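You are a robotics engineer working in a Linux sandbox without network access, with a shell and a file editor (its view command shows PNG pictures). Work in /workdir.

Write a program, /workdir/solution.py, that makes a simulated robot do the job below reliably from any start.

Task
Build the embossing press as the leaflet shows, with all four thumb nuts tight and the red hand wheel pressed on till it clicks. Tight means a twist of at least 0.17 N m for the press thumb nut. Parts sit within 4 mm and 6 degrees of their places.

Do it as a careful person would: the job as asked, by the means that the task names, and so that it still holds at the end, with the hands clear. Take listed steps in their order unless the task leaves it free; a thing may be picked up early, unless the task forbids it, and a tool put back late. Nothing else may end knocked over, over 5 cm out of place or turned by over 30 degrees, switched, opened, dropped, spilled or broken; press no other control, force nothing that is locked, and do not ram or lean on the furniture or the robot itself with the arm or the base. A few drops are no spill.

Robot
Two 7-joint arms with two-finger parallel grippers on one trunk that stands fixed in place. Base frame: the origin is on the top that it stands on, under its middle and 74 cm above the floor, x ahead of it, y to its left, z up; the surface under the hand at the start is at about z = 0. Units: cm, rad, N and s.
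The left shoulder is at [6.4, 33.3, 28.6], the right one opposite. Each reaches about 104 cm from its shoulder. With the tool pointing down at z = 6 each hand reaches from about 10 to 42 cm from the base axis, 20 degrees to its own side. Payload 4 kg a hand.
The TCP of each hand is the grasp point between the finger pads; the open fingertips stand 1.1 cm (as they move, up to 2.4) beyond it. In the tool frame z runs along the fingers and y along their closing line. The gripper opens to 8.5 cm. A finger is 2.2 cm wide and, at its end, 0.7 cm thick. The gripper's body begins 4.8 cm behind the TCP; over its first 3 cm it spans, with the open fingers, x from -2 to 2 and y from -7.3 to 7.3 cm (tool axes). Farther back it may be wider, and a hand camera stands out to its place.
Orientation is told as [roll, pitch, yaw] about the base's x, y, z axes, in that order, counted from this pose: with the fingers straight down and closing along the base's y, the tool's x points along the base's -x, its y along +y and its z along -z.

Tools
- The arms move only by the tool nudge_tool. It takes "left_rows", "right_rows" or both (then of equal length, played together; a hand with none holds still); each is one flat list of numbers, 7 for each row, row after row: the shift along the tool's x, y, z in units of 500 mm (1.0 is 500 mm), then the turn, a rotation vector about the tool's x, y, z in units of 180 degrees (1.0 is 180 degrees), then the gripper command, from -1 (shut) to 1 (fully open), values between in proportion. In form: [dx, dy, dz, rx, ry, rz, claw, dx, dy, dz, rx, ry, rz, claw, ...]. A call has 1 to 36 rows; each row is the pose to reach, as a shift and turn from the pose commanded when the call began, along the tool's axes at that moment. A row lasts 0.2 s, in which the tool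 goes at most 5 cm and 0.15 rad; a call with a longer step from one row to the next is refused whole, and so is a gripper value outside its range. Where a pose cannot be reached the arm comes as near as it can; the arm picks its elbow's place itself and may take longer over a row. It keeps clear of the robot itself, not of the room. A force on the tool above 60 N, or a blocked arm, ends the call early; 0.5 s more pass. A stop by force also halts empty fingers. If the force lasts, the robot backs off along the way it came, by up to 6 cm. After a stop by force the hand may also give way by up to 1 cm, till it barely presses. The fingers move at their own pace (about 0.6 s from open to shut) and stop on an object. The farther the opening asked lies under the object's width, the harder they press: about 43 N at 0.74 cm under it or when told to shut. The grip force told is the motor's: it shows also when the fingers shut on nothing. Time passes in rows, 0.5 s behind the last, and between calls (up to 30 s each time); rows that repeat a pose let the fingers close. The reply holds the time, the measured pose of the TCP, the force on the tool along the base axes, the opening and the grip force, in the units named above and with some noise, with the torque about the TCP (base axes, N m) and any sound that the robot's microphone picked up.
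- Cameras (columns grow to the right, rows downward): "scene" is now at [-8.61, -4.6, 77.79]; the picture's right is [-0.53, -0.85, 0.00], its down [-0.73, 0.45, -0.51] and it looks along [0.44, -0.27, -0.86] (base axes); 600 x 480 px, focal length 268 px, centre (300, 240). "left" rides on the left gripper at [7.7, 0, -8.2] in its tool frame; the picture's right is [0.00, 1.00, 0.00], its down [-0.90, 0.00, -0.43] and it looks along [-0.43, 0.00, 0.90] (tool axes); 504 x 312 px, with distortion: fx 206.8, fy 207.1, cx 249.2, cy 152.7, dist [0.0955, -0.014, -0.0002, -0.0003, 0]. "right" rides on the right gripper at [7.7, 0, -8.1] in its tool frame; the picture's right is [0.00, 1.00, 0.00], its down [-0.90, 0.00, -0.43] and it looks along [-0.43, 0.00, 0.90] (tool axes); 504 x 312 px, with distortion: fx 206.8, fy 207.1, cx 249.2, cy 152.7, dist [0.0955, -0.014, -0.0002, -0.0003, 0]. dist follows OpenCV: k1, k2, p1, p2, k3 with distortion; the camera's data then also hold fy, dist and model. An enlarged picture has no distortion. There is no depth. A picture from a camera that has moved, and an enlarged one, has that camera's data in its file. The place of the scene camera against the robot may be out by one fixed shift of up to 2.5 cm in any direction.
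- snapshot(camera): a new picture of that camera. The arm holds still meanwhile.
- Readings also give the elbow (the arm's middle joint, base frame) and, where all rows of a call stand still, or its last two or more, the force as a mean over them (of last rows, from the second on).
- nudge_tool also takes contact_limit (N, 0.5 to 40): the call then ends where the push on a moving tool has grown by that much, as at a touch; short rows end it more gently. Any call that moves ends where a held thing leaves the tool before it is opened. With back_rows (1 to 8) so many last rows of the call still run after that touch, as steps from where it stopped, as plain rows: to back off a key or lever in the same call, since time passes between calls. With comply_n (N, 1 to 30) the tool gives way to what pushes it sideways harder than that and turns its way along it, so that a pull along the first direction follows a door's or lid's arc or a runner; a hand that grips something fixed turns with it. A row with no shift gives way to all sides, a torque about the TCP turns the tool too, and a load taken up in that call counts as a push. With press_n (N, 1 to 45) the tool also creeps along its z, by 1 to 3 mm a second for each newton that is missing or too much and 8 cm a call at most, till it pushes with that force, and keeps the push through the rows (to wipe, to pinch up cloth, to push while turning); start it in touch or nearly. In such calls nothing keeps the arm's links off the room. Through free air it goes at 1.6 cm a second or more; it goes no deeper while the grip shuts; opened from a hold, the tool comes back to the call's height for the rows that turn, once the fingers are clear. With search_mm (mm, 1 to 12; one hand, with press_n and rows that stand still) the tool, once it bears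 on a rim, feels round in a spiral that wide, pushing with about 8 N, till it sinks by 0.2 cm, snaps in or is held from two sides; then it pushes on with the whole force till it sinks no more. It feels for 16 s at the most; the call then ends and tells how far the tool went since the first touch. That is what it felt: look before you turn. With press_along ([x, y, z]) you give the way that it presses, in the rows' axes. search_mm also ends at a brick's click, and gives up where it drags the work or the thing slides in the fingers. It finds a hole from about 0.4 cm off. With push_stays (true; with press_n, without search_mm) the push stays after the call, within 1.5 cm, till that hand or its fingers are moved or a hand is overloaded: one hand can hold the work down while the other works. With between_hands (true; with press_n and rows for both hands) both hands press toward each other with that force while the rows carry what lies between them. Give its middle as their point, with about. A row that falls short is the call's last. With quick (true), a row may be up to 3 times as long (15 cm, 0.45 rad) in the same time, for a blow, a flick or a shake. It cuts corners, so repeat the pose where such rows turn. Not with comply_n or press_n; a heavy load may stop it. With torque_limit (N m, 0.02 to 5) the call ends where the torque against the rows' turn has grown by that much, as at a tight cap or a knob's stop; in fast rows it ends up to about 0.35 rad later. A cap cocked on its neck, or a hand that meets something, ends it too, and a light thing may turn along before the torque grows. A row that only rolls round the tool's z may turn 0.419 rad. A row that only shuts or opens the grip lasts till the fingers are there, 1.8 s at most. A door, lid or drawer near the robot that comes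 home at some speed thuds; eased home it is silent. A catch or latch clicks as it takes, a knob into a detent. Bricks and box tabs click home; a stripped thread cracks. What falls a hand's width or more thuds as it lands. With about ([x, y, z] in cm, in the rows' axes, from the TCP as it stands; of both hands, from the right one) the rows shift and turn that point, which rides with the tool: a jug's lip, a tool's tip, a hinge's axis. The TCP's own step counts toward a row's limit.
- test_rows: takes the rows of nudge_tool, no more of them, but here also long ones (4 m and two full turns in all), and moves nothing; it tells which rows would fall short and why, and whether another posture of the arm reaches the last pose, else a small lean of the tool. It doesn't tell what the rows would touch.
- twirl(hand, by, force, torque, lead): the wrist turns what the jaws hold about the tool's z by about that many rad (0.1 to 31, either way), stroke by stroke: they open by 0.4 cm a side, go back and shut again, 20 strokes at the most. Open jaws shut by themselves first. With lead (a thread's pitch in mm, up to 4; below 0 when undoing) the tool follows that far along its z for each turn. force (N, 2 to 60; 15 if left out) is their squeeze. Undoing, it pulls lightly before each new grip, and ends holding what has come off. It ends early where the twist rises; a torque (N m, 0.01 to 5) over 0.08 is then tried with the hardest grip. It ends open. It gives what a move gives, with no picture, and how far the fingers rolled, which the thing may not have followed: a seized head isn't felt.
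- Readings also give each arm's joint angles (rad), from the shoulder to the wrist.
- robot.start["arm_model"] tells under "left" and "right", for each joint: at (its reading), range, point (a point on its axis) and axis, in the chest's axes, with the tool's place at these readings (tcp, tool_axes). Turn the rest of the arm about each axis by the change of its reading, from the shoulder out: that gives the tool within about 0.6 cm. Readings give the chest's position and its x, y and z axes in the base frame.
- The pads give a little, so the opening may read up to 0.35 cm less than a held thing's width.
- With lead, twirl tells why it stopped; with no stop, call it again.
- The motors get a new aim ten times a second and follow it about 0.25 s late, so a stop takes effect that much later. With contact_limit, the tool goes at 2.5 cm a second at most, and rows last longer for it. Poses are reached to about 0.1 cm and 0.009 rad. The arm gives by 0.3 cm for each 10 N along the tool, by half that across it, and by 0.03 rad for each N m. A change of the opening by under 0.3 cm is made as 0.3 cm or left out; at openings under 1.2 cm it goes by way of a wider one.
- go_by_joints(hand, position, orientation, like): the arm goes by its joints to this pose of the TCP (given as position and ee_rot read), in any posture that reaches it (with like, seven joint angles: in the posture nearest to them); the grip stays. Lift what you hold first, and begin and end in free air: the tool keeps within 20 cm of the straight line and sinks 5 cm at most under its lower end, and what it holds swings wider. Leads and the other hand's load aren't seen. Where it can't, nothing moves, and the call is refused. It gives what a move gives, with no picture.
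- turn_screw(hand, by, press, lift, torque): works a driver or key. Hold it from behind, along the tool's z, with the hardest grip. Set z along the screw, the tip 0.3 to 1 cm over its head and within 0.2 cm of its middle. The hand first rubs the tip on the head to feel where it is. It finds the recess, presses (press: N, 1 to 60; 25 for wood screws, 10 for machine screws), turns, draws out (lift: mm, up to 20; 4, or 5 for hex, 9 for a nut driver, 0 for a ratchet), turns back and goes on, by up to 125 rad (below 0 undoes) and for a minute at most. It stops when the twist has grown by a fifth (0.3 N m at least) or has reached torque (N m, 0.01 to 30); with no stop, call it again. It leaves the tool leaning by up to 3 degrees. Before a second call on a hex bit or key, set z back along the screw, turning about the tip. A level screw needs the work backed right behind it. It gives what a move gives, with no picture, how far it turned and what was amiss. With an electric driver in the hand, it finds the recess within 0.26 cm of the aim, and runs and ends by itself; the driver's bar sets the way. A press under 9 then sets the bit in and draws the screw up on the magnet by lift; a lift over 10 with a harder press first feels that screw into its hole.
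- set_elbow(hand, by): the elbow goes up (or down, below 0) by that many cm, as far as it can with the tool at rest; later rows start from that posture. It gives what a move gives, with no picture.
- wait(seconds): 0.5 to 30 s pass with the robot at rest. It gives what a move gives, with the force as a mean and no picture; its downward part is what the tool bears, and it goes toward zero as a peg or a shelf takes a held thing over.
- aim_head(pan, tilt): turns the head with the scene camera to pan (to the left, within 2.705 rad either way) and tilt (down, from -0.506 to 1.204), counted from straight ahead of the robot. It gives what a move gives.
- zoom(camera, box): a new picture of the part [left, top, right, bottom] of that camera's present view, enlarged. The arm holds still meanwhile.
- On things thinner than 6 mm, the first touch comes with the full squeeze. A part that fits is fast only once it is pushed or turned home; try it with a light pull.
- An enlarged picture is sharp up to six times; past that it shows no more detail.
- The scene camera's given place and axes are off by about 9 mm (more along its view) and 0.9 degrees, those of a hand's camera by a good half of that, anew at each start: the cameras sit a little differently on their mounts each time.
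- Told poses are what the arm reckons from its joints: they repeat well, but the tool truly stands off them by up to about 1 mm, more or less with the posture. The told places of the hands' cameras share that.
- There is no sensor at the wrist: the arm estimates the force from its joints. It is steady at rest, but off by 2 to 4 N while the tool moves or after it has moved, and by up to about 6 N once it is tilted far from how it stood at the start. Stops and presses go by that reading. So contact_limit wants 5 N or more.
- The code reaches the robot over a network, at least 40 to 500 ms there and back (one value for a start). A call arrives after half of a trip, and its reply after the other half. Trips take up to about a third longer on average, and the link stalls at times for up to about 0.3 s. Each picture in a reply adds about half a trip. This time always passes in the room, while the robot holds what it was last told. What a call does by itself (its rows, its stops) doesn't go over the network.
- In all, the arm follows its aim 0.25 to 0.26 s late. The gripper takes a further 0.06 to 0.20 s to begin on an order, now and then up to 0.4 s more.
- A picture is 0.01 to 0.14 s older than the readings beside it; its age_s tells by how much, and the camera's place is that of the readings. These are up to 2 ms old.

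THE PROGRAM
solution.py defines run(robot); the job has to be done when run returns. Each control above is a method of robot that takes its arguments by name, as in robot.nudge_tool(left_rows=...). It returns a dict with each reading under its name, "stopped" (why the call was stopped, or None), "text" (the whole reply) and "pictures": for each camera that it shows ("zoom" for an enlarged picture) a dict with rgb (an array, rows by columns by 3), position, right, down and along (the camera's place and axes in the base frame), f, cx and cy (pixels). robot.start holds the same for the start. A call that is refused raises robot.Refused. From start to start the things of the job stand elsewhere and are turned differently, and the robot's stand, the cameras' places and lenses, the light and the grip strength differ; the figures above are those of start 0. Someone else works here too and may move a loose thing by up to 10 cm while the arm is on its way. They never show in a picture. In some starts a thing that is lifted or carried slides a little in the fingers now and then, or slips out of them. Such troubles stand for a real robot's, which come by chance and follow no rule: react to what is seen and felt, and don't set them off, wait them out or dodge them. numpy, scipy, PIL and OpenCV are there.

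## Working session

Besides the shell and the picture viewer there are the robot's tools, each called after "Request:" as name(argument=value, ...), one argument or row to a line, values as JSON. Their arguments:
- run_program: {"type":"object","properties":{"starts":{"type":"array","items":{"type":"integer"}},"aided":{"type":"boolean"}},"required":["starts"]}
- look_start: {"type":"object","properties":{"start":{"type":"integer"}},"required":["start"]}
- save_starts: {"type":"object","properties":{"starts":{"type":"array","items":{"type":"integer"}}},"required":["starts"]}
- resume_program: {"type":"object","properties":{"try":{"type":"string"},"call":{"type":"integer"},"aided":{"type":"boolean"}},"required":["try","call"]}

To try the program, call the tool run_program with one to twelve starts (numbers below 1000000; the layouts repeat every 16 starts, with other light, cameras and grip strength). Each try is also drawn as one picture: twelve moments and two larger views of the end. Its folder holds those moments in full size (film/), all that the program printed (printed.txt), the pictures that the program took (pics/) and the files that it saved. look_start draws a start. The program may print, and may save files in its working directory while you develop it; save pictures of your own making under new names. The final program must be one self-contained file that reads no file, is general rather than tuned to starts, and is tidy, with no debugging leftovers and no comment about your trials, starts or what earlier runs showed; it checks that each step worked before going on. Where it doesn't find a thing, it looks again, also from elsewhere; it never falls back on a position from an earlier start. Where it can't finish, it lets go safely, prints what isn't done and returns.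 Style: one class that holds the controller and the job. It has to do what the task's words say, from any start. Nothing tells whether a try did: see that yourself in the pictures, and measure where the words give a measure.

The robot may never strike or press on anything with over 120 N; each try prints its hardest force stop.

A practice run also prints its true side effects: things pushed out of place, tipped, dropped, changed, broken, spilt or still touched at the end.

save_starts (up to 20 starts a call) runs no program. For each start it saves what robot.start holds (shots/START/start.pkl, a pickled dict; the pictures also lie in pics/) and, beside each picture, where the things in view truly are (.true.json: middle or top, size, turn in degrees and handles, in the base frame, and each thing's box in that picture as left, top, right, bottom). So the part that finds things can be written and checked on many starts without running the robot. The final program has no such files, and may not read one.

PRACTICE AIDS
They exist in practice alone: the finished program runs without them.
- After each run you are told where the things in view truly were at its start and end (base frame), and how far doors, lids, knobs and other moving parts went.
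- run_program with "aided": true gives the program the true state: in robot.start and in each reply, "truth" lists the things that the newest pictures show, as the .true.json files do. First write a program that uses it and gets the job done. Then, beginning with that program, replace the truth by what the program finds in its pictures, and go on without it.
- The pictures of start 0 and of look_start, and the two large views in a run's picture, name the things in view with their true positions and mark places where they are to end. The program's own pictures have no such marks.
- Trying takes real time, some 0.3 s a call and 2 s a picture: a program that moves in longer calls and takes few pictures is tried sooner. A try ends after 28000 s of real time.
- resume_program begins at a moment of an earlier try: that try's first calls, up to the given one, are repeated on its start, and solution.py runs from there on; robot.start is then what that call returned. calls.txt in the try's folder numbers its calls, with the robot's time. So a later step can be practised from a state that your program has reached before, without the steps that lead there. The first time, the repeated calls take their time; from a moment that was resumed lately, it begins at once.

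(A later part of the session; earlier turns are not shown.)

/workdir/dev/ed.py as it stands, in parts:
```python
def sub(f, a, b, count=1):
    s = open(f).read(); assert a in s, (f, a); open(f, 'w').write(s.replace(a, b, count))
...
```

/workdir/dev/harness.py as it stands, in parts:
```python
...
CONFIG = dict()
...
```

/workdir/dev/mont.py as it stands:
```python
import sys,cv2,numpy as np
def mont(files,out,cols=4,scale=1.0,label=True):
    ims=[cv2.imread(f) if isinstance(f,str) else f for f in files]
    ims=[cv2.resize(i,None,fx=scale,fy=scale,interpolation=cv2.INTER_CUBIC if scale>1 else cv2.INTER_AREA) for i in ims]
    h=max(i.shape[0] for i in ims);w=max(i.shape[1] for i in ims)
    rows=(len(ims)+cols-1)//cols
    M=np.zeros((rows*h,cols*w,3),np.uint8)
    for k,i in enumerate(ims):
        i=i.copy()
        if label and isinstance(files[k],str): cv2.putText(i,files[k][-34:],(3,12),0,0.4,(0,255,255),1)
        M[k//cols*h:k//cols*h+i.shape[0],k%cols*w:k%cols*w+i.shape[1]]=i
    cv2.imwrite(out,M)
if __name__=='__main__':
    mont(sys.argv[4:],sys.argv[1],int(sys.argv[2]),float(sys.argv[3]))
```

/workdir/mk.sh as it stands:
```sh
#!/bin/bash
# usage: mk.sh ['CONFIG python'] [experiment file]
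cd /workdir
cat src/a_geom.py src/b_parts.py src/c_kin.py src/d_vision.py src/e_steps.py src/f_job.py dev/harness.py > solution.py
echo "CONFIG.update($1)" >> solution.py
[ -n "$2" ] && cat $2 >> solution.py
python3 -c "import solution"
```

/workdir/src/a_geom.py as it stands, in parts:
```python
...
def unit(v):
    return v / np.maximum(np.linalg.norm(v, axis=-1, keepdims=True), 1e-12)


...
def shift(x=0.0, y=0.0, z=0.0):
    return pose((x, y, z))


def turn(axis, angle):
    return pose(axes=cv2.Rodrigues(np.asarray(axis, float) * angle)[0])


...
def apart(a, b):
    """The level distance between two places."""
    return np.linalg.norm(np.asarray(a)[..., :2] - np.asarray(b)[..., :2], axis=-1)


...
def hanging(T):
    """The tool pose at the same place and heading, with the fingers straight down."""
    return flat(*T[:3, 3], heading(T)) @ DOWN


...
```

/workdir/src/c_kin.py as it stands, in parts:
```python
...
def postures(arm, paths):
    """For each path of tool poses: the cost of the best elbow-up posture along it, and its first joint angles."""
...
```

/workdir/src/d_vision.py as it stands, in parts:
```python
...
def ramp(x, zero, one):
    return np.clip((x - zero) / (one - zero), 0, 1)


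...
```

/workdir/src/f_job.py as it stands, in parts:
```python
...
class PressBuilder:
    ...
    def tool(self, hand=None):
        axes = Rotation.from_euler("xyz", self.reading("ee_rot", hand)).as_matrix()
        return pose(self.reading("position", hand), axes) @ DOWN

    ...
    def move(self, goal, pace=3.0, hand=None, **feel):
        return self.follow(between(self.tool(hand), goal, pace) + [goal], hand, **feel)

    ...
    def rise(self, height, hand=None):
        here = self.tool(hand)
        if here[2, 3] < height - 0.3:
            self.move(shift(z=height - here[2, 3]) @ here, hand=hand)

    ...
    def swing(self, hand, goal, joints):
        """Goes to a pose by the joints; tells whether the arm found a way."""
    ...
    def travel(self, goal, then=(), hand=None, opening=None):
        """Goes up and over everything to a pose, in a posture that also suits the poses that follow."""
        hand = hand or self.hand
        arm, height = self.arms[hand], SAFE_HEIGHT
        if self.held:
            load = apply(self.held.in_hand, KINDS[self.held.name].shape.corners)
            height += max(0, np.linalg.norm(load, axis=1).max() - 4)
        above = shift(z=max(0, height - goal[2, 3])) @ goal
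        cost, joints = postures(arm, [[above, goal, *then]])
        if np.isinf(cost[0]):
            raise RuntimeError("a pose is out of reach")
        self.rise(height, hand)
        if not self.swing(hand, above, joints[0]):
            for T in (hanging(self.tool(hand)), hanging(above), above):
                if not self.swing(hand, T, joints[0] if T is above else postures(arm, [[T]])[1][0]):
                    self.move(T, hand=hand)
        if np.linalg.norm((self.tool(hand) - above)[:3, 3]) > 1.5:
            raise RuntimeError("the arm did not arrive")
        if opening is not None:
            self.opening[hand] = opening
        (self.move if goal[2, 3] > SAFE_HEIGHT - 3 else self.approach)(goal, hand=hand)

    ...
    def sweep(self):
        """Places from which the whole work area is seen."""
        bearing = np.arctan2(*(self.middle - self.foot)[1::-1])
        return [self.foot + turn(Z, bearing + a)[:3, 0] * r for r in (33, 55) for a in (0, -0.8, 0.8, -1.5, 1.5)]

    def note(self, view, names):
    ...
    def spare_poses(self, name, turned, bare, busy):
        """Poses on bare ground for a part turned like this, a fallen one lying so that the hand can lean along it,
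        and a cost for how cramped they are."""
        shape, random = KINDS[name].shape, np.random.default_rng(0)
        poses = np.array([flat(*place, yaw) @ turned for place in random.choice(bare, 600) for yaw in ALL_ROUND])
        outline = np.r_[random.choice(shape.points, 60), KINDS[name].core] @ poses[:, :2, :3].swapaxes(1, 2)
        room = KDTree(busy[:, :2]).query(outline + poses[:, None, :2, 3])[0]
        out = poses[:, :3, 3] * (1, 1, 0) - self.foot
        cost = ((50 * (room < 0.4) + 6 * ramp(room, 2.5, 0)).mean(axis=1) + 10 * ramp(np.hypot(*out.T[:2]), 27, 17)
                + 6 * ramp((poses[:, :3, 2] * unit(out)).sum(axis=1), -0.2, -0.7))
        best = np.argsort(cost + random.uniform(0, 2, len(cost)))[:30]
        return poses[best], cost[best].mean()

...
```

```bash
cd /workdir && sed -n 600,840p src/f_job.py; cat dev/harness.py
```

```text
        self.glide((top - self.height_over(target.pose)) * way_out, pace=0.7)
        raise RuntimeError(f"the {thing.name} did not go in" if seen else f"the {thing.name} or the press was not seen")

    def fit_part(self, target):
        """Builds in the nearest loose part of the seat's kind, wherever and however it lies, and gives that part."""
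        place = self.press.pose @ target.pose
        mates = [t for t in self.things if t.name == target.name]
        for thing in mates:
            if thing.seat and apart(thing.pose[:3, 3], place[:3, 3]) < 1:
                return thing
        thing = min((t for t in mates if not t.seat), key=lambda t: apart(middle_of(t), place[:3, 3]) - 100 * t.lost)
        for _ in range(6):
            if thing.lost:
                self.find(thing)
            aside, height, angle = misfit(thing.name, thing.pose, place)
            if aside < 0.6 and -0.5 < height < target.home + 0.1 and angle < 0.09:
                thing.seat = Record(**vars(target))
                return thing
            if thing.pose[2, 2] > 0.88 and self.plan(thing, GRIPS[thing.name], self.ways_in(target)).hindrance < 9:
                self.insert(thing, target)
                self.inspect(thing)
                return thing
            self.set_aside(thing)
        raise RuntimeError(f"the {thing.name} could not be laid ready")

    def centre_bed(self):
        """Checks that the bed still lies in the middle of the press, and slides it back if not."""
        for _ in range(3):
            view = self.look_at(self.press.pose[:3, 3] + 6 * Z, 28, 9)
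            if not self.track_press(view):
                raise RuntimeError("the press is not where it was")
            bed = self.track_bed(view)
            next(t for t in self.things if t.name == "die").seat.pose = bed.seat.pose @ POCKET
            off = bed.seat.pose[1, 3]
            if abs(off) < 0.2:
                return
            self.reach(bed, GRIPS["bed"], lambda: [[bed.pose]])
            self.jaws(0)
            self.glide(-off * self.press.pose[:3, 1], pace=0.1, contact_limit=15)
            self.jaws(GRIPS["bed"].opening)
            self.glide(6 * Z)
            bed.seat.pose[1, 3] = 0
            self.set_pose(self.press, self.press.pose)
        raise RuntimeError("the bed does not stay in the middle")

    def fit_nut(self, target):
        """Puts a nut on its rod and spins it down till the twist is reached."""
        nut, grips = self.fit_part(target), GRIPS["nut"]
        holds = [target.pose @ shift(z=0.4) @ G for G in grips.poses]
        cost, joints = postures(self.arm, [[self.press.pose @ H] for H in holds])
        hold = holds[np.argmin(cost + 0.1 * np.abs(joints - self.reading("joint angles")).max(axis=1))]
        self.travel(shift(z=6) @ self.press.pose @ hold, [self.press.pose @ hold], opening=grips.opening)
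        if not self.track_press(self.look(padded(corners_of(self.press), 0.5))):
            raise RuntimeError("the press is not where it was")
        goal = self.press.pose @ hold
        self.settle(shift(z=2.5) @ goal, pace=2)
        if self.move(goal, pace=0.5, contact_limit=8):
            raise RuntimeError("the fingers met something beside the nut")
        for _ in range(7):
            self.move(flat(*goal[:3, 3], heading(self.tool())) @ DOWN)
            stopped = self.order("twirl", hand=self.hand, by=31, force=15, torque=NUT_TORQUE, lead=1.0)
            if stopped:
                break
        self.glide(6 * Z)
        if self.inspect(nut) > 0.25 or "rose to the torque" not in (stopped or ""):
            raise RuntimeError("the nut is not down and tight")

    def fit_wheel(self, target):
        """Puts the wheel on its shaft, backs the press with the other hand and pushes on the cap till it clicks."""
        self.fit_part(target)
        T = self.press.pose
        out = T[:3, 0]
        leaning = (turn(Y, np.pi / 4) @ DOWN)[:3, :3]
        back, front = turn(Z, np.pi)[:3, :3] @ leaning, leaning @ turn(Z, np.pi)[:3, :3]
        brace = T @ pose((-4.8, 0, 7.6) - back @ (1.1, 0, tip_length(4.5)), back)
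        push = T @ pose((8.15, 0, 7.3) - front @ (-1.1, 0, tip_length(0)), front)
        if np.abs(self.tool() - push)[:3, :3].max() > 0.3 or self.tool()[2, 3] > 15:
            self.travel(pose(5 * out) @ push, [push])
        self.jaws(0)
        self.travel(pose(-3 * out) @ brace, [brace], self.helper, opening=4.5)
        self.move(pose(-0.6 * out) @ brace, 1, self.helper)
        self.move(pose(0.8 * out) @ brace, 0.1, self.helper, contact_limit=8)
        self.settle(pose(1.2 * out) @ push)
        self.glide(-2.2 * out, pace=0.12, contact_limit=7)
        for force in (26, 34, 42):
            self.push(-out, force)
            if self.clicked():
                break
        self.move(pose(5 * out) @ push, 1)
        self.move(pose(-4 * out) @ brace, 1, self.helper)
        if not self.clicked():
            self.press.lost = True
            raise RuntimeError("the wheel did not click")

    def clicked(self):
        return "snap" in self.heard or "click" in self.heard

    # ------------------------------------------------------------ setting up

    def choose_station(self, view):
        """A free place between the parts where the hand can work straight down, the wheel's side facing away
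        from the helping arm."""
        here = self.press.pose[:3, 3]
        ground = np.array(grid(np.arange(-30, 30, 0.5), np.arange(-30, 30, 0.5), [0.6])) + here
        seen = in_sight(view, ground, [(make_shape([box(8.2, 8, (0, 14))]), self.press.pose)])
        taken = ground[seen & (sample(cv2.blur(view.colours["wood"], (5, 5)), project(view, ground)) < 0.2)]
        places = np.array(grid(np.arange(-18, 18.5), np.arange(-18, 18.5), [0])) + here
        room = KDTree(taken[:, :2]).query(places[:, :2])[0]
        cost = (8 * np.maximum(10.8 - room, 0) + np.maximum(12.5 - room, 0) + 0.1 * apart(places, here)
                + 2 * np.maximum(30 - apart(places, self.foot), 0)
                + outside_of(np.vstack([corners_of(t) for t in self.things]), places))
        best = places[cost.argmin()]
        side = np.cross(Z, best - self.foot)
        side *= np.sign(side @ (best - self.arms[self.helper].foot))
        return flat(*best, np.arctan2(side[1], side[0]))

    def at_station(self):
        aside, _, angle = misfit("base", self.press.pose, self.station)
        return aside < 1.5 and angle < 0.15

    def shift_base(self):
        """Takes the base by a wall and brings it toward the station, turning it as far as one grip allows."""
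        def ends(share):
            T = self.press.pose
            angle = share * wrap(yaw_of(self.station) - yaw_of(T))
            return [[flat(*T[:3, 3] + (self.station - T)[:3, 3] * min(1, 2 * s), yaw_of(T) + angle * s)
                     for s in np.linspace(0, 1, 7)]]

        for hold, share in (("wall faces", 1), ("wall faces", 0.6), ("wall faces", 0.3), ("wall ends", 0)):
            if np.isfinite(self.plan(self.press, GRIPS[hold], ends(share), 16).cost):
                break
        path = self.take(self.press, GRIPS[hold], lambda: ends(share), 16)
        lift = shift(z=0.8 if share else 0.1)
        self.follow(along([self.tool()] + [lift @ T @ inv(self.press.in_hand) for T in path], 0.8, 0.06))
        self.set_base_down()
        self.recheck(self.press)

    def set_base_down(self):
        T = self.tool() @ self.press.in_hand
        self.glide(-T[2, 3] * Z, pace=0.2, contact_limit=18)
        self.set_pose(self.press, on_table(T))
        self.let_go(-13 * self.tool()[:3, 2])

    def find_base(self):
        """Clears the other arm away, finds the base from high up and gauges the camera on it."""
        for hand in HANDS:
            self.rise(30, hand)
        foot = self.arms[self.helper].foot
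        self.travel(flat(foot[0] + 35, foot[1], 32, QUARTER) @ DOWN, hand=self.helper)
        self.things, self.press = [], None
        self.note(self.look_at(self.middle, 45, 60), ["base"])
        self.survey(["base"], [])
        base = self.things[0] if self.things else new_thing("base", pose(self.middle), 0)
        if not self.things:
            self.find(base)
        self.things, self.press, base.seat = [base], base, seat("base", np.eye(4))
        self.calibrate()

    def find_parts(self):
        """Finds all loose parts, looks closely at the doubtful ones, and chooses where to build."""
        self.things = [self.press]
        wide = self.look_at(self.press.pose[:3, 3], 45, 40)
        self.note(wide, ["frame", "block", "top plate", "wheel"])
        groups = [[middle_of(t) for t in self.things if t.name in group]
                  for group in (("frame", "block"), ("top plate", "wheel"))]
        self.things = [self.press]
        self.survey(list(KINDS)[1:], [np.mean(group, axis=0) for group in groups if group])
        for name in KINDS:
            self.things += [new_thing(name, pose(self.middle + 20 * Z), 0) for _ in range(NEEDED[name] - self.count(name))]
        for thing in self.things[1:]:
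            thing.lost = thing.score < 0.9
        for thing in self.things:
            if thing.lost:
                self.find(thing)
            thing.home = thing.pose
        self.station = self.choose_station(wide)

    def set_up_base(self):
        """Puts the base where both hands can work on it."""
        for _ in range(6):
            if not self.at_station():
                self.shift_base()
            if self.at_station():
                self.calibrate()
                if self.at_station():
                    return
        raise RuntimeError("the base could not be set up")

    # ------------------------------------------------------------ the job

    def clear_hands(self):
        """Puts back what is held and lifts both hands clear."""
        if self.held and self.held is self.press:
            self.set_base_down()
        elif self.held:
            self.put_down(self.held.origin)
        for hand in HANDS:
            self.rise(25, hand)

    def attempt(self, job):
        """Does one step, starting afresh after each setback; tells whether it worked."""
        for k in range(TRIES):
            try:
                if k:
                    self.clear_hands()
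                    if self.press and self.press.lost:
                        self.find(self.press)
                job()
                return True
            except Exception as setback:
                print(f"Setback: {setback}.")
        return False

    def steps(self):
        yield "find the base", self.find_base
        yield "find the parts", self.find_parts
        yield "set up the base", self.set_up_base
        for target in SEATS:
            job = {"nut": self.fit_nut, "wheel": self.fit_wheel}.get(target.name, self.fit_part)
            yield f"fit the {target.name}", functools.partial(job, target)
            if target.name == "drive roller":
                yield "centre the bed", self.centre_bed

    def build(self):
        todo = list(self.steps())
        while todo and self.attempt(todo[0][1]):
            todo.pop(0)
        self.attempt(self.clear_hands)
        print("Not done: " + ", ".join(title for title, job in todo) + "." if todo else "The press is built.")


def run(robot):
    PressBuilder(robot).build()


# ================= development harness (not part of the final program)
import pickle, time, os, traceback, sys, builtins
CONFIG = dict()
LOG = None
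def short(t):
    for a, b in (("the force on the tool changed by as much as was asked", "CONTACT"), ("; the commanded pose now lies on the row's line, as far along as the tool got", ""), ("; the commanded pose is now the measured one", ""), ("stopped in ", ""), ("it sank and bears again, or is held from two sides", "SANK"), ("tool went since the first touch", ""), (" (left hand)", ""), (" (right hand)", "")): t = t.replace(a, b)
    return t
def _fmt(x):
    if isinstance(x, str): return short(x)
    if isinstance(x, np.ndarray): return np.array2string(x.astype(float), precision=2, suppress_small=True, separator=' ', max_line_width=200).replace('  ', ' ')
    if isinstance(x, (float, np.floating)): return f'{x:.2f}'
    return str(x)
def trace(*a):
    if LOG: LOG.write(f'{SPY.n:4d} {SPY.t:6.1f} ' + ' '.join(_fmt(x) for x in a) + '\n'); LOG.flush()
def print(*a, **k):
    trace('PRINT', *a)
    if LOG and a and str(a[0]).startswith('Setback') and not isinstance(sys.exc_info()[1], (RuntimeError, SPY.Refused)): trace(traceback.format_exc())
    builtins.print(*a, **k)
class Spy:
    def __init__(s, robot): s.r = robot; s.n = 0; s.start = robot.start; s.Refused = robot.Refused; s.t = 0; s.pics = []
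    def __getattr__(s, name):
        f = getattr(s.r, name)
        def g(**k):
            try: r = f(**k)
            except s.Refused as e:
                s.n += 1; trace('REFUSED', name, str(e)[:300], np.array(k.get('like', [])), np.array(k.get('position', []))); raise
            s.n += 1
            if 'time' in r: s.t = r['time']
            extra = [l for l in r['text'].split('\n') if l.strip() and not l.startswith(('left_', 'right_', 'chest', 'head', 'time', 'left joints', 'right joints'))]
            text = short(' / '.join(extra) or r['stopped'] or '')
            if name not in ('zoom', 'snapshot') and text and not (text.endswith('CONTACT') and len(text) < 18): trace('#', name, '|', text[:400])
            if name == 'zoom': s.pics.append(r['pictures']['zoom'])
            return r
        return g
_fit, _track, _calibration = fit_pose, track, calibration
_drawn = {}; _last = []
def _name(part): return next((k for k, p in KINDS.items() if p is part), 'press')
def fit_pose(views, part, T, spread, about=None, blockers=(), search=True):
    f = _fit(views, part, T, spread, about, blockers, search); _last.append(f)
    if LOG:
        for v in views: _drawn.setdefault(v.n, (v, []))[1].append((_name(part), part.shape, f, list(blockers)))
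    return f
def track(views, part, T, spread, about=None, blockers=(), wide=None):
    _last.clear(); f = _track(views, part, T, spread, about, blockers, wide)
    trace('  track', _name(part), 'trust', f.trust, 'sup', np.array([g.support for g in _last]), f.step)
    for v in views:
        if v.n in _drawn: _drawn[v.n][1][:] = [e for e in _drawn[v.n][1] if e[2] is f or not any(e[2] is g for g in _last)]
    return f
def calibration(r):
    out = _calibration(r); trace('  calibration', len(r[-1]), vector_of(out[0]) * [1, 1, 1, 100, 100, 100], f'{out[2]:.4f}'); return out
def _flush():
    for n, (v, fits) in list(_drawn.items()):
        im = cv2.resize(v.rgb[..., ::-1], None, fx=1.5, fy=1.5, interpolation=cv2.INTER_CUBIC)
        im = (255 * (im / 255.) ** 0.8).astype(np.uint8)
        best = {}
        for name, sh, f, bl in fits:
            key = (name, *np.round(f.pose[:2, 3] / 4))
            if key not in best or f.evidence >= best[key][2].evidence: best[key] = (name, sh, f, bl)
        for j, (name, sh, f, bl) in enumerate(best.values()):
            if len(best) > 4 and f.score < 0.5: continue
            i = visible_edges(v, sh, f.pose, bl)
            for u in (project(v, apply(f.pose, sh.points[i])) + 0.5) * 1.5 - 0.5: cv2.circle(im, tuple((u * 16).round().astype(int)), 10, (255, 0, 255) if name != 'press' else (0, 255, 0), -1, cv2.LINE_AA, 4)
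            u = project(v, f.pose[:3, 3]) * 1.5
            cv2.putText(im, f'{name} {f.score:.2f} {f.trust:.2f}', (3, 28 + 14 * j) if len(best) <= 3 else tuple(u.astype(int)), 0, 0.45, (0, 255, 255), 1)
        cv2.imwrite(f'fit_{n:04d}.jpg', im, [1, 85])
    _drawn.clear()
def where(T): return np.r_[T[:3, 3], np.degrees(yaw_of(T)), np.degrees(angle_between(T[:3, 2], Z))]
class Dev(PressBuilder):
    def look(s, *a, **k):
        if len(_drawn) > 3: _flush()
        v = super().look(*a, **k); v.n = s.robot.n; _drawn[v.n] = (v, [])
        if CONFIG.get('keep'):
            pickle.dump(dict(picture=s.robot.pics[-1], lens=s.lens, wood=s.wood, tool=v.tool, w=s.width(), things=s.things, held=s.held, press=s.press), open(f'view_{s.robot.n:04d}.pkl', 'wb'))
        s.robot.pics.clear()
        return v
    def recheck(s, thing):
        _last.clear(); before = thing.pose
        try: super().recheck(thing)
        finally: trace('  recheck', thing.name, 'trust', np.array([f.trust for f in _last]), 'score', max(f.score for f in _last), vector_of(inv(before) @ thing.pose)[[0, 1, 5]])
    def examine(s, thing, guess):
        f = super().examine(thing, guess); trace('  examine', thing.name, where(guess), '->', *(() if f is None else (where(f.pose), 'trust', f.trust, 'ev', round(f.evidence)))); return f
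    def find(s, thing):
        trace('find', thing.name, where(thing.pose)); super().find(thing); trace('found', thing.name, where(thing.pose))
    def survey(s, names, first):
        super().survey(names, first); trace('survey', ' '.join(f'{t.name[:5]}={t.score:.2f}' for t in s.things))
    def choose_station(s, view):
        T = super().choose_station(view); trace('station', where(T), apart(T[:3, 3], s.foot), 'from', where(s.press.pose)); return T
    def take(s, thing, grips, ends, back=9):
        p = super().take(thing, grips, ends, back); trace('take', thing.name, s.width(), f'({grips.width})', 'lean', np.degrees(angle_between(s.tool()[:3, 2], -Z)), 'radial', apart(s.tool()[:3, 3], s.foot)); return p
    def lower(s, target):
        def once(tag):
            s._hs = []; ok = PressBuilder.lower(s, target); hs = s._hs[1:]; hs = hs[:1] if hs[0] < target.home else hs
            trace(tag, target.name, ok, len(hs) - 1, ' '.join(f'{h:.2f}' for h in hs)); return ok
        for r in CONFIG.get('trials', []):
            a = np.random.default_rng(s.robot.n).uniform(0, 7); off = r * np.array([np.cos(a), np.sin(a)]); P = s.press.pose; H = s.held.in_hand
            s.settle(s.tool_for(target.pose @ shift(*off), target.entry + 0.3)); once(f'TRIAL {r} {_fmt(off)}')
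            s.glide((target.entry + 0.8 - s.height_over(target.pose)) * (s.press.pose @ target.pose)[:3, 2], pace=0.4); s.aim(target, target.entry + 0.3)
            trace('   moved', vector_of(inv(P) @ s.press.pose)[[0, 1, 5]], 'slid', vector_of(s.held.in_hand @ inv(H))[[0, 2, 4]])
        return once('lower')
    def height_over(s, place):
        h = super().height_over(place); getattr(s, '_hs', []).append(h); return h
    def track_bed(s, view):
        b = super().track_bed(view); trace('  bed at', b.seat.pose[:2, 3]); return b
    def set_aside(s, thing):
        trace('set aside', thing.name, where(thing.pose)); super().set_aside(thing)
    def spare_poses(s, name, turned, bare, busy):
        ends, cost = super().spare_poses(name, turned, bare, busy); trace('  spare', np.degrees(angle_between(turned[:3, 2], Z)), 'cost', cost); return ends, cost
    def plan(s, thing, grips, ends, back=9):
        p = super().plan(thing, grips, ends, back)
        if p.hindrance > 0 and (np.isfinite(p.cost) or len(ends) < 3): trace('  plan', thing.name, grips.width, 'cost', p.cost, 'hindrance', p.hindrance)
        return p
    def put_down(s, T):
        trace('put down', where(T)); super().put_down(T)
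    def order(s, name, **k):
        if name == 'twirl' and CONFIG.get('no_twirl'): s._tight = True; return 'rose to the torque'
        if name == 'go_by_joints' and s.held: trace('carry by joints')
        r = super().order(name, **k)
        if k.get('press_n') and not k.get('search_mm'): trace('  pushed', k['press_n'], s.reading('wrist_force') @ s.press.pose[:3, :3])
        return r
    def inspect(s, thing):
        h = super().inspect(thing)
        return 0 if CONFIG.get('no_twirl') else h
    def follow(s, poses, hand=None, **feel):
        drops = CONFIG.get('drop', {})
        if s.held and drops.get(s.held.name) and len(poses) > 20 and not feel and s.held.origin[2, 2] > 0.9:
            k = int((len(poses) - 1) * drops[s.held.name].pop(0)); super().follow(poses[:k + 1]); trace('FORCED DROP', s.held.name, where(s.tool() @ s.held.in_hand))
            s.opening[s.hand] = min(OPEN, s.grips.width + 0.8); super().follow(poses[k + 1:k + 4] or poses[-1:]); s.jaws(0)
        return super().follow(poses, hand, **feel)
    def steps(s):
        for k, (title, job) in enumerate(super().steps()):
            if CONFIG.get('first', 0) <= k <= CONFIG.get('last', 99):
                def go(k=k, title=title, job=job):
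                    _flush(); d = {a: v for a, v in s.__dict__.items() if a not in ('robot', 'state')}; d['_step'] = k
                    pickle.dump(d, open(f'state_{s.robot.n:04d}.pkl', 'wb')); trace('===', k, title, f'cpu {time.process_time():.0f}'); job()
                yield title, go
def run(robot):
    global SPY, LOG
    SPY = Spy(robot); LOG = open('log.txt', 'w')
    if CONFIG.get('resume'):
        b = Dev.__new__(Dev); b.__dict__.update(pickle.load(open(CONFIG['resume'], 'rb'))); b.robot, b.state = SPY, robot.start
        CONFIG['first'] = b._step; SPY.n = int(CONFIG['resume'][-8:-4])
    else: b = Dev(SPY)
    if CONFIG.get('random_drops'):
        g = np.random.default_rng(int(abs(robot.start['pictures']['scene']['position'].sum()) * 1e4) + CONFIG.get('seed', 0))
        CONFIG['drop'] = {n: [round(g.uniform(0.1, 1.0), 2)] for n in g.choice(CONFIG.get('drop_kinds', list(KINDS)[1:]), CONFIG['random_drops'], replace=False).tolist()}; trace('DROPS', CONFIG['drop'])
    try: (globals().get('experiment') or Dev.build)(b)
    except Exception: trace(traceback.format_exc()); traceback.print_exc(file=sys.stdout)
    finally:
        _flush(); trace('end', f'cpu {time.process_time():.0f}', *([where(b.press.pose)] if b.press else []))
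```

```bash
cd /workdir && ls runs | tail -12; cat dev/logs.py; for s in 77 79; do echo == $s; grep -n -E "FORCED|PRINT|set aside|found|plan |put down|===" runs/024_start$s/log.txt | head -70 | cut -c1-170; done
```

```text
023_start72
023_start73
023_start74
023_start75
024_start70
024_start76
024_start77
024_start78
024_start79
024_start80
024_start81
024_start82
import sys,glob,re,collections
out=collections.defaultdict(list)
for f in sorted(glob.glob(f'/workdir/runs/{sys.argv[1]}*/log.txt')):
    s=f.split('start')[1].split('/')[0]
    for l in open(f):
        m=re.search(r' lower (.*?) (True|False) (\d+) (.*)',l)
        if m:
            h=m[4].split()
            out[m[1]].append(h[-1] if m[3]=='0' else f'[{s}]{m[3]}@{h[0]}>{h[-1]}'+('!' if m[2]=='False' else ''))
for k,v in out.items():
    clean=[float(x) for x in v if x[0]!='[']
    print(f'{k}: {len(clean)} direct ({min(clean,default=0):.2f}..{max(clean,default=0):.2f}) |',' '.join(x for x in v if x[0]=='[' and (len(sys.argv)<3 or '!' in x or int(re.search(r'\](\d+)@',x)[1])>=int(sys.argv[2]))))
== 77
2:   0    0.0 === 0 find the base cpu 1
5:  24   52.8 === 1 find the parts cpu 5
9:  54  117.1 found drive roller [ 36.94 -66.94  2.4  82.84  0. ]
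12:  61  135.4 found nut [35.2 -5.66 0.6 86.97 0. ]
16:  78  171.8 found nut [24.  -2.82 0.6 98.47 0. ]
20:  95  210.9 found die [ 36.82 -13.66  1.4  75.62  0. ]
22:  95  210.9 === 2 set up the base cpu 51
27: 129  301.3 === 3 fit the frame cpu 55
30: 140  323.5 FORCED DROP frame [ 26.71 -53.67  2.92 79.94  0.11]
31: 142  326.6 PRINT Setback: the frame slipped out of the fingers.
32: 143  328.1 === 3 fit the frame cpu 56
36: 159  361.4 found frame [ 26.36 -53.45  1.29 166.63 90. ]
37: 159  361.4 set aside frame [ 26.36 -53.45  1.29 166.63 90. ]
42: 172  407.9 put down [ 20.59  -5.68  0.6 -102.66  0. ]
46: 187  451.4 found frame [20.47 -5.77 0.6 77.37 0. ]
57: 213  520.0 === 4 fit the frame cpu 92
64: 235  575.4 === 5 fit the steel roller cpu 93
73: 260  627.7 === 6 fit the bed cpu 95
82: 285  686.8 === 7 fit the die cpu 97
95: 309  731.2 === 8 fit the drive roller cpu 100
98: 321  759.5 FORCED DROP drive roller [ 35.32 -43.86  15.11 -126.42  0. ]
99: 323  762.2 PRINT Setback: the drive roller slipped out of the fingers.
100: 324  763.7 === 8 fit the drive roller cpu 100
105: 345  814.2 found drive roller [ 34.65 -41.46  9.68 -134.83  43.46]
106: 345  814.2 set aside drive roller [ 34.65 -41.46  9.68 -134.83  43.46]
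108: 348  822.2   plan drive roller 3.00 cost 3.09 hindrance 2.39
110: 348  822.2   plan drive roller 3.00 cost 1.68 hindrance 1.51
111: 348  822.2   plan drive roller 3.00 cost 1.76 hindrance 1.51
113: 348  822.2   plan drive roller 6.46 cost 25.99 hindrance 23.20
114: 348  822.2   plan drive roller 3.00 cost 1.76 hindrance 1.51
117: 357  853.2 put down [ 36.94 -66.94  2.4  82.84  0. ]
120: 371  889.0 found drive roller [ 36.9 -66.95  2.4  82.85  0. ]
129: 395  938.7 === 9 centre the bed cpu 129
133: 399  946.3 === 10 fit the block cpu 129
135: 402  954.8 PRINT Setback: the block is not where it was.
136: 403  957.4 === 10 fit the block cpu 130
140: 419  989.2 found block [ 20.76 -65.82  0.6 142.29  0. ]
143: 431 1022.8 FORCED DROP block [ 29.69 -48.8  11.18 -152.02  0.08]
144: 433 1025.4 PRINT Setback: the block slipped out of the fingers.
145: 434 1027.0 === 10 fit the block cpu 145
150: 456 1093.3 found block [ 25.46 -48.   0.72  4.36 75.77]
151: 456 1093.3 set aside block [ 25.46 -48.   0.72  4.36 75.77]
153: 459 1107.0   plan block 2.20 cost 23.70 hindrance 23.20
155: 459 1107.0   plan block 2.20 cost 24.71 hindrance 23.20
156: 459 1107.0   plan block 2.20 cost 24.76 hindrance 23.20
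158: 459 1107.0   plan block 2.20 cost 24.76 hindrance 23.20
160: 463 1121.1 PRINT Setback: the hand met something.
161: 464 1123.1 === 10 fit the block cpu 179
162: 464 1123.1 set aside block [ 25.45 -48.   0.72  4.86 75.77]
164: 467 1127.9   plan block 2.20 cost 28.71 hindrance 28.20
166: 467 1127.9   plan block 2.20 cost 29.71 hindrance 28.20
167: 467 1127.9   plan block 2.20 cost 29.77 hindrance 28.20
169: 467 1127.9   plan block 2.20 cost 29.77 hindrance 28.20
171: 470 1145.8 PRINT Setback: the block is not where it was.
172: 471 1148.3 === 10 fit the block cpu 184
177: 529 1314.7 found block [ 25.17 -48.54  0.67 -28.91 71.37]
178: 529 1314.7 set aside block [ 25.17 -48.54  0.67 -28.91 71.37]
180: 532 1321.0   plan block 2.20 cost 23.44 hindrance 23.20
182: 532 1321.0   plan block 2.20 cost 24.55 hindrance 23.20
183: 532 1321.0   plan block 2.20 cost 24.59 hindrance 23.20
185: 532 1321.0   plan block 2.20 cost 24.59 hindrance 23.20
187: 538 1343.1 PRINT Setback: the fingers met something on the way to the block.
188: 539 1345.1 === 10 fit the block cpu 235
192: 590 1480.7 found block [ 25.18 -48.55  0.67 -29.16 71.37]
193: 590 1480.7 set aside block [ 25.18 -48.55  0.67 -29.16 71.37]
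195: 593 1486.9   plan block 2.20 cost 28.44 hindrance 28.20
197: 593 1486.9   plan block 2.20 cost 30.00 hindrance 28.20
198: 593 1486.9   plan block 2.20 cost 29.99 hindrance 28.20
200: 593 1486.9   plan block 2.20 cost 29.99 hindrance 28.20
202: 599 1506.9 PRINT Setback: the fingers met something on the way to the block.
== 79
2:   0    0.0 === 0 find the base cpu 1
5:  23   48.5 === 1 find the parts cpu 5
8:  41   87.2 === 2 set up the base cpu 16
13:  74  163.1 === 3 fit the frame cpu 20
16:  85  186.8 FORCED DROP frame [ 33.29 -36.02 13.63 90.86  0.16]
17:  87  189.5 PRINT Setback: the frame slipped out of the fingers.
18:  88  190.8 === 3 fit the frame cpu 20
25: 128  307.4 found frame [ 32.74 -31.49  3.3  46.21 62.97]
26: 128  307.4 set aside frame [ 32.74 -31.49  3.3  46.21 62.97]
28: 131  320.9   plan frame 7.20 cost 24.00 hindrance 23.20
30: 131  320.9   plan frame 7.20 cost 24.53 hindrance 23.20
31: 131  320.9   plan frame 7.20 cost 24.38 hindrance 23.20
32: 131  320.9   plan frame 7.20 cost 24.38 hindrance 23.20
34: 137  345.4 PRINT Setback: the fingers met something on the way to the frame.
35: 138  346.9 === 3 fit the frame cpu 82
38: 144  360.6 found frame [ 32.73 -31.51  3.3  46.27 62.97]
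39: 144  360.6 set aside frame [ 32.73 -31.51  3.3  46.27 62.97]
41: 147  373.2   plan frame 7.20 cost 27.00 hindrance 26.20
43: 147  373.2   plan frame 7.20 cost 27.57 hindrance 26.20
44: 147  373.2   plan frame 7.20 cost 29.58 hindrance 28.20
45: 147  373.2   plan frame 7.20 cost 29.58 hindrance 28.20
47: 153  390.9 PRINT Setback: the fingers met something on the way to the frame.
48: 154  392.6 === 3 fit the frame cpu 97
51: 160  402.6 found frame [ 32.71 -31.47  3.36 46.35 62.97]
52: 160  402.6 set aside frame [ 32.71 -31.47  3.36 46.35 62.97]
54: 163  414.6   plan frame 7.20 cost 30.81 hindrance 29.20
56: 163  414.6   plan frame 7.20 cost 24.78 hindrance 23.20
57: 163  414.6   plan frame 7.20 cost 28.93 hindrance 23.89
58: 163  414.6   plan frame 7.20 cost 28.93 hindrance 23.89
59: 163  414.6 PRINT Setback: a pose is out of reach.
60: 163  414.6 === 3 fit the frame cpu 111
61: 163  414.6 set aside frame [ 32.71 -31.47  3.36 46.35 62.97]
63: 166  423.7   plan frame 7.20 cost 33.59 hindrance 32.20
65: 166  423.7   plan frame 7.20 cost 29.78 hindrance 28.20
66: 166  423.7   plan frame 7.20 cost 34.04 hindrance 28.89
67: 166  423.7   plan frame 7.20 cost 34.04 hindrance 28.89
68: 166  423.7 PRINT Setback: a pose is out of reach.
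69: 166  423.7 === 3 fit the frame cpu 118
70: 166  423.7 set aside frame [ 32.71 -31.47  3.36 46.35 62.97]
72: 169  432.7   plan frame 7.20 cost 34.12 hindrance 33.20
74: 169  432.7   plan frame 7.20 cost 34.51 hindrance 33.20
75: 169  432.7   plan frame 7.20 cost 34.73 hindrance 33.20
76: 169  432.7   plan frame 7.20 cost 34.73 hindrance 33.20
78: 175  462.1 PRINT Setback: the fingers met something on the way to the frame.
79: 176  463.7 === 3 fit the frame cpu 123
82: 182  477.1 found frame [ 32.7 -31.53  3.25 46.44 62.97]
83: 182  477.1 set aside frame [ 32.7 -31.53  3.25 46.44 62.97]
85: 185  489.0   plan frame 7.20 cost 39.01 hindrance 38.20
87: 185  489.0   plan frame 7.20 cost 39.55 hindrance 38.20
88: 185  489.0   plan frame 7.20 cost 40.63 hindrance 38.20
89: 185  489.0   plan frame 7.20 cost 40.63 hindrance 38.20
91: 191  514.6 PRINT Setback: the fingers met something on the way to the frame.
92: 192  516.2 === 3 fit the frame cpu 137
95: 198  529.7 found frame [ 32.72 -31.49  3.29 46.43 62.97]
96: 198  529.7 set aside frame [ 32.72 -31.49  3.29 46.43 62.97]
98: 201  542.5   plan frame 7.20 cost 42.01 hindrance 41.20
100: 201  542.5   plan frame 7.20 cost 42.57 hindrance 41.20
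101: 201  542.5   plan frame 7.20 cost 44.82 hindrance 41.20
102: 201  542.5   plan frame 7.20 cost 44.82 hindrance 41.20
104: 207  568.0 PRINT Setback: the fingers met something on the way to the frame.
105: 208  569.7 === 3 fit the frame cpu 151
108: 214  583.7 found frame [ 32.69 -31.53  3.28 46.48 62.97]
109: 214  583.7 set aside frame [ 32.69 -31.53  3.28 46.48 62.97]
111: 217  596.0   plan frame 7.20 cost 47.00 hindrance 46.20
113: 217  596.0   plan frame 7.20 cost 47.57 hindrance 46.20
114: 217  596.0   plan frame 7.20 cost 48.68 hindrance 46.20
115: 217  596.0   plan frame 7.20 cost 48.68 hindrance 46.20
117: 223  614.6 PRINT Setback: the fingers met something on the way to the frame.
118: 224  616.3 === 3 fit the frame cpu 164
121: 230  626.0 found frame [ 32.71 -31.47  3.33 46.48 62.97]
```

```bash
cd /workdir && cat dev/q1.py dev/q13.py dev/q15.py dev/ed.py; ls dev
```

```text
import sys,glob,pickle,time; sys.path.insert(0,'/workdir'); sys.path.insert(0,'/workdir/dev')
import solution as S; from solution import *
S.fit_pose=S._fit; fit_pose=S._fit; S.track=S._track; track=S._track
def load(f):
    d=pickle.load(open(f,'rb'))
    v=make_view(d['picture'],d['lens'],d['wood'],[(hand_shape(round(min(OPEN,d['w']),1)),d['tool'])]); v.tool=d['tool']
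    for t in d['things']:
        if not hasattr(t,'lost'): t.lost=False
    return v,d
def builder(d):
    b=PressBuilder.__new__(PressBuilder); b.things,b.press,b.held=d['things'],d['press'],d['held']; return b
from q1 import *
from mont import mont
np.set_printoptions(precision=2,suppress=True,linewidth=200)
def restore(f):
    d=pickle.load(open(f,'rb')); b=PressBuilder.__new__(PressBuilder); b.__dict__.update(d)
    for t in b.things: t.tried=getattr(t,'tried',[]); t.home=getattr(t,'home',t.origin)
    for a in b.arms.values():
        if not hasattr(a,'posts'): a.posts=a.foot*np.array([[1,1,0],[1,-1,0],[0,0,0]])
    return b
def widest(run,n):
    fs=[f for f in sorted(glob.glob(f'/workdir/runs/{run}/view_*.pkl')) if int(f[-8:-4])<=n]
    return load(fs[-1])[0]
if __name__=='__main__':
  ims=[]
  for run,st,name,T,vn in (('023_start74',158,'frame',flat(27.18,-56.96,0,0),178),('023_start74',259,'frame',None,222),('023_start72',398,'drive roller',None,338),('023_start73',295,'drive roller',None,283)):
    b=restore(f'/workdir/runs/{run}/state_{st:04d}.pkl')
    t=[t for t in b.things if t.name==name and not t.seat][-1]
    if T is not None: t.pose=load(f'/workdir/runs/{run}/view_{vn:04d}.pkl')[1]['things'][b.things.index(t) if 0 else [id(x) for x in b.things].index(id(t))].pose
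    t.lost=False
    v=widest(run,vn); b.look_at=lambda *a,**k:v
    t0=time.time(); ground=b.survey_ground(t); print(run,name,where(t.pose),len(ground[0]))
    im=cv2.resize(v.rgb[...,::-1],None,fx=1.4,fy=1.4)
    for u in project(v,ground[0]): cv2.circle(im,tuple((u*1.4).astype(int)),0,(0,200,0),-1)
    for grips,turned in spare_grips(name,t.pose):
        ends,cost=b.spare_poses(name,turned,*ground); ends=[[shift(z=4)@T,T] for T in ends]
        p=b.plan(t,grips,ends); print('  ',grips.width,len(grips.poses),round(np.degrees(angle_between(turned[:3,2],Z))),round(cost,1),round(p.cost,1),round(p.hindrance,1),where(p.path[-1]) if np.isfinite(p.cost) else '',round(time.time()-t0,1))
        if np.isfinite(p.cost):
            for u in project(v,apply(p.path[-1],KINDS[name].shape.points)): cv2.circle(im,tuple((u*1.4).astype(int)),0,(255,0,255),-1)
    ims.append(im)
  mont(ims,'m.png',2,1.0)
from q13 import *
from scipy.spatial.transform import Rotation as Rot
cases=[('024_start70','block',(433,436),439),('024_start77','block',(453,456),459),('024_start79','frame',(91,94),131),('024_start82','frame',(92,95),131),('024_start81','steel roller',(160,163),166),('024_start76','frame',(111,114),118)]
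for run,name,ns,wide in cases:
    vs,ds=zip(*[load(f'/workdir/runs/{run}/view_{n:04d}.pkl') for n in ns])
    b=restore([f for f in sorted(glob.glob(f'/workdir/runs/{run}/state_*.pkl')) if int(f[-8:-4])<ns[0]][-1]); t=next(t for t in b.things if t.name==name and t.lost)
    a,c=[(v.camera[:3,3],unit(ground_points(v,v.size[None]/2,0)[0]-v.camera[:3,3])) for v in vs]
    s=np.linalg.lstsq(np.c_[a[1],-c[1]],c[0]-a[0],rcond=None)[0]; near=a[0]+s[0]*a[1]
    t.pose=settled(name,max(spot_tumbled(vs,KINDS[name],near,b.around(t,near),8),key=lambda f:f.evidence).pose); t.lost=False; t.tried=[]
    v=widest(run,wide); b.look_at=lambda *a,**k:v
    t0=time.time(); ground=b.survey_ground(t); print(run,name,where(t.pose))
    for grips,turned in spare_grips(name,t.pose):
        fallen=angle_between(turned[:3,2],Z)
        for poses,cost in [b.spare_poses(name,turned,*ground)]+([(twins(name,t.home),-8)] if fallen<0.5 else []):
            p=b.plan(t,grips,[[shift(z=4)@T,T] for T in poses])
            print('  ',grips.width,len(grips.poses),'end tilt',round(np.degrees(fallen)),'place',round(cost,1),'plan',round(p.cost,1),round(p.hindrance,1),*(('lean',round(np.degrees(angle_between((t.pose@p.hold)[:3,2],-Z))),where(p.path[-1])[:2]) if np.isfinite(p.cost) else ()),round(time.time()-t0),'s')
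def sub(f, a, b, count=1):
    s = open(f).read(); assert a in s, (f, a); open(f, 'w').write(s.replace(a, b, count))
def cut(f, start, end, new):
    s = open(f).read(); i = s.index(start); j = s.index(end, i); open(f, 'w').write(s[:i] + new + s[j:])
A, B, C, D, E, F, H = ['/workdir/' + p for p in ('src/a_geom.py', 'src/b_parts.py', 'src/c_kin.py', 'src/d_vision.py', 'src/e_steps.py', 'src/f_job.py', 'dev/harness.py')]
c1.py
close.pkl
ctl0.py
data.py
e1.py
e2.py
e3.py
e4.py
e5.py
ed.py
g1.py
harness.py
k1.py
leaf.png
leaf.py
lib0.py
logs.py
m.png
m1.py
m2.png
m2.py
m3.py
m4.py
mont.py
p1.py
p2.py
p3.py
p4.py
p5.py
p6.py
q1.py
q10.py
q11.py
q12.py
q13.py
q14.py
q15.py
q2.py
q3.py
q4.py
q5.py
q6.py
q7.py
q8.py
q9.py
r1.py
r2.py
refine.py
t1.py
t2.py
t3.py
taps.py
v0.py
v1.py
x1.py
x2.py
x3.py
```

```bash
cd /workdir && cp -r src src_v5 && cat > dev/p7.py <<'EOF'
from ed import *
sub(F, """        above = shift(z=max(0, height - goal[2, 3])) @ goal
        cost, joints = postures(arm, [[above, goal, *then]])
        if np.isinf(cost[0]):
            raise RuntimeError("a pose is out of reach")
        self.rise(height, hand)
        if not self.swing(hand, above, joints[0]):
            for T in (hanging(self.tool(hand)), hanging(above), above):
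                if not self.swing(hand, T, joints[0] if T is above else postures(arm, [[T]])[1][0]):
                    self.move(T, hand=hand)
""", """        lifted = shift(z=max(0, height - goal[2, 3])) @ goal
        for above in (lifted, hanging(lifted)):
            cost, joints = postures(arm, [[above, goal, *then]])
            if np.isfinite(cost[0]):
                break
        else:
            raise RuntimeError("a pose is out of reach")
        self.rise(height, hand)
        if not self.swing(hand, above, joints[0]):
            for T in (hanging(self.tool(hand)), hanging(above), above):
                if not self.swing(hand, T, joints[0] if T is above else postures(arm, [[T]])[1][0]):
                    self.move(T, hand=hand)
""")
sub(F, """        return [self.foot + turn(Z, bearing + a)[:3, 0] * r for r in (33, 55) for a in (0, -0.8, 0.8, -1.5, 1.5)]
""", """        places = [self.foot + turn(Z, bearing + a)[:3, 0] * r for r in (33, 55) for a in (0, -0.8, 0.8, -1.5, 1.5)]
        return [place for place in places if place[0] > 0]
""")
sub(F, """        out = poses[:, :3, 3] * (1, 1, 0) - self.foot
        cost = ((50 * (room < 0.4) + 6 * ramp(room, 2.5, 0)).mean(axis=1) + 10 * ramp(np.hypot(*out.T[:2]), 27, 17)
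                + 6 * ramp((poses[:, :3, 2] * unit(out)).sum(axis=1), -0.2, -0.7))
""", """        places = poses[:, :3, 3] * (1, 1, 0)
        cost = ((50 * (room < 0.4) + 6 * ramp(room, 2.5, 0)).mean(axis=1)
                + 10 * ramp(apart(places[:, None], self.arm.posts).min(axis=1), 27, 17)
                + 6 * ramp((poses[:, :3, 2] * unit(places - self.foot)).sum(axis=1), -0.2, -0.7))
""")
sub(H, """    if CONFIG.get('resume'):
""", """    if isinstance(CONFIG.get('resume'), list):
        def t_of(f):
            return float(next(l for l in open(os.path.dirname(f) + '/log.txt') if '===' in l and int(l.split()[0]) == int(f[-8:-4])).split()[1])
        CONFIG['resume'] = min(CONFIG['resume'], key=lambda f: abs(t_of(f) - robot.start['time']))
    if CONFIG.get('resume'):
""")
sub(H, """        CONFIG['first'] = b._step;""", """        CONFIG['last'] = b._step + CONFIG.get('more', 99)
        CONFIG['first'] = b._step;""")
EOF
PYTHONPATH=dev python3 dev/p7.py
for s in 70 76 77 79 81 82; do echo == $s; grep -A2 -E "FORCED" runs/024_start$s/log.txt | grep -E "FORCED|===" | cut -c1-120; done; head -5 runs/024_start76/calls.txt; grep -n -E "^ *(7[0-9]|8[0-9]) " runs/024_start79/calls.txt | tail -5; wc -l runs/024_start79/calls.txt; tail -2 runs/024_start79/log.txt
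```

```text
== 70
 427  952.0 FORCED DROP block [ 36.02 -36.33 13.78 77.47  0.17]
 430  955.8 === 10 fit the block cpu 148
== 76
  95  216.6 FORCED DROP frame [ 28.38 -51.95  8.71 79.93  0.06]
== 77
 140  323.5 FORCED DROP frame [ 26.71 -53.67  2.92 79.94  0.11]
 143  328.1 === 3 fit the frame cpu 56
 321  759.5 FORCED DROP drive roller [ 35.32 -43.86  15.11 -126.42  0. ]
 324  763.7 === 8 fit the drive roller cpu 100
 431 1022.8 FORCED DROP block [ 29.69 -48.8  11.18 -152.02  0.08]
 434 1027.0 === 10 fit the block cpu 145
== 79
  85  186.8 FORCED DROP frame [ 33.29 -36.02 13.63 90.86  0.16]
  88  190.8 === 3 fit the frame cpu 20
== 81
 132  339.9 FORCED DROP steel roller [ 35.14 -41.5  15.1  79.76  0.06]
 135  344.4 === 5 fit the steel roller cpu 29
== 82
  86  194.4 FORCED DROP frame [ 32.16 -42.13 13.46 81.17  0.26]
  89  198.3 === 3 fit the frame cpu 23
1 1.0 s nudge_tool
2 3.8 s go_by_joints
3 4.8 s nudge_tool
4 8.5 s go_by_joints
5 9.6 s nudge_tool
85:85 186.8 s nudge_tool
86:86 188.0 s nudge_tool
87:87 189.5 s nudge_tool
88:88 190.8 s nudge_tool
89:89 193.4 s go_by_joints
257 runs/024_start79/calls.txt
 257  708.2 PRINT Not done: fit the frame, fit the frame, fit the steel roller, fit the bed, fit the die, fit the drive roller, centre the bed, fit the block, fit the block, fit the top plate, fit the nut, fit the nut, fit the nut, fit the nut, fit the wheel.
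 257  708.2 end cpu 199 [ 36.07 -31.64  0.  -88.82  0. ]
```

```bash
cd /workdir && grep -E "FORCED|===|PRINT" runs/024_start76/log.txt | head -9 | cut -c1-120; ls runs/024_start76/state* | head -7
R=/workdir/runs; ./mk.sh "keep=True,no_twirl=True,more=0,resume=['$R/024_start70/state_0430.pkl','$R/024_start77/state_0434.pkl','$R/024_start79/state_0088.pkl','$R/024_start82/state_0089.pkl','$R/024_start81/state_0135.pkl']"
```

```text
   0    0.0 === 0 find the base cpu 1
  24   48.5 === 1 find the parts cpu 5
  49  106.2 === 2 set up the base cpu 28
  84  194.0 === 3 fit the frame cpu 32
  95  216.6 FORCED DROP frame [ 28.38 -51.95  8.71 79.93  0.06]
  97  219.4 PRINT Setback: the frame slipped out of the fingers.
  98  220.7 === 3 fit the frame cpu 33
 118  267.2 PRINT Setback: the frame is out of reach.
 118  267.2 === 3 fit the frame cpu 51
runs/024_start76/state_0000.pkl
runs/024_start76/state_0024.pkl
runs/024_start76/state_0049.pkl
runs/024_start76/state_0084.pkl
runs/024_start76/state_0098.pkl
runs/024_start76/state_0118.pkl
runs/024_start76/state_0127.pkl
```

Request:
resume_program(
  try="024_start79",
  call=88,
)

```text
start 79: the program ran to its end; ended at 846 s after 196 calls; force stops 0; side effects: none; picture: runs/025_start79/film.png
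truly, at the start (base frame, cm): embossing press base middle [32.1, -32.0, 6.3], turned -154.0 degrees; teal side frame middle [24.7, -66.9, 5.0], turned 91.0 degrees; orange pressure block middle [22.1, -53.9, 1.7], turned 91.0 degrees; teal side frame middle [24.7, -61.4, 5.0], turned 91.0 degrees; orange pressure block middle [27.6, -53.8, 1.7], turned 91.0 degrees; steel roller middle [34.1, -59.2, 2.4], turned 106.0 degrees; black drive roller middle [41.6, -59.0, 2.4], turned -99.0 degrees; white press bed middle [37.3, -12.3, 1.9], turned 95.0 degrees; brass star die middle [42.1, -4.5, 1.6], turned 95.0 degrees; teal top plate middle [23.0, -10.3, 2.1], turned 95.0 degrees; press thumb nut middle [20.5, 0.8, 1.3], turned 95.0 degrees; press thumb nut middle [26.3, 1.4, 1.3], turned 95.0 degrees; press thumb nut middle [32.0, 1.9, 1.3], turned 95.0 degrees; press thumb nut middle [37.8, 2.4, 1.3], turned 95.0 degrees; red hand wheel middle [33.5, -4.6, 1.7], turned 95.0 degrees; iron type holder middle [11.0, -59.0, 1.1], turned 90.0 degrees
truly, at the end (base frame, cm): embossing press base middle [36.2, -31.6, 6.3], turned -89.0 degrees; orange pressure block middle [22.1, -53.9, 1.7], turned 91.0 degrees; teal side frame middle [36.1, -27.5, 5.8], turned 91.0 degrees; orange pressure block middle [27.6, -53.8, 1.7], turned 91.0 degrees; steel roller middle [34.1, -59.2, 2.4], turned 119.0 degrees; black drive roller middle [41.6, -59.0, 2.4], turned -127.0 degrees; white press bed middle [37.3, -12.3, 1.9], turned 95.0 degrees; brass star die middle [42.1, -4.5, 1.6], turned 95.0 degrees; teal top plate middle [23.0, -10.3, 2.1], turned 95.0 degrees; press thumb nut middle [20.5, 0.8, 1.3], turned 95.0 degrees; press thumb nut middle [26.3, 1.4, 1.3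], turned 95.0 degrees; press thumb nut middle [32.0, 1.9, 1.3], turned 95.0 degrees; press thumb nut middle [37.8, 2.4, 1.3], turned 95.0 degrees; red hand wheel middle [33.5, -4.6, 1.7], turned 95.0 degrees; press bed tray middle [32.2, -5.9, 0.8], turned 95.0 degrees; press roller tray middle [33.1, -59.3, 0.9], turned 91.0 degrees
Setback: the fingers met something on the way to the frame.
Setback: the fingers met something on the way to the frame.
Setback: the fingers met something on the way to the frame.
Setback: the fingers met something on the way to the frame.
Setback: the fingers met something on the way to the frame.
Setback: the frame slipped out of the fingers.
Setback: the frame slipped out of the fingers.
The press is built.
```

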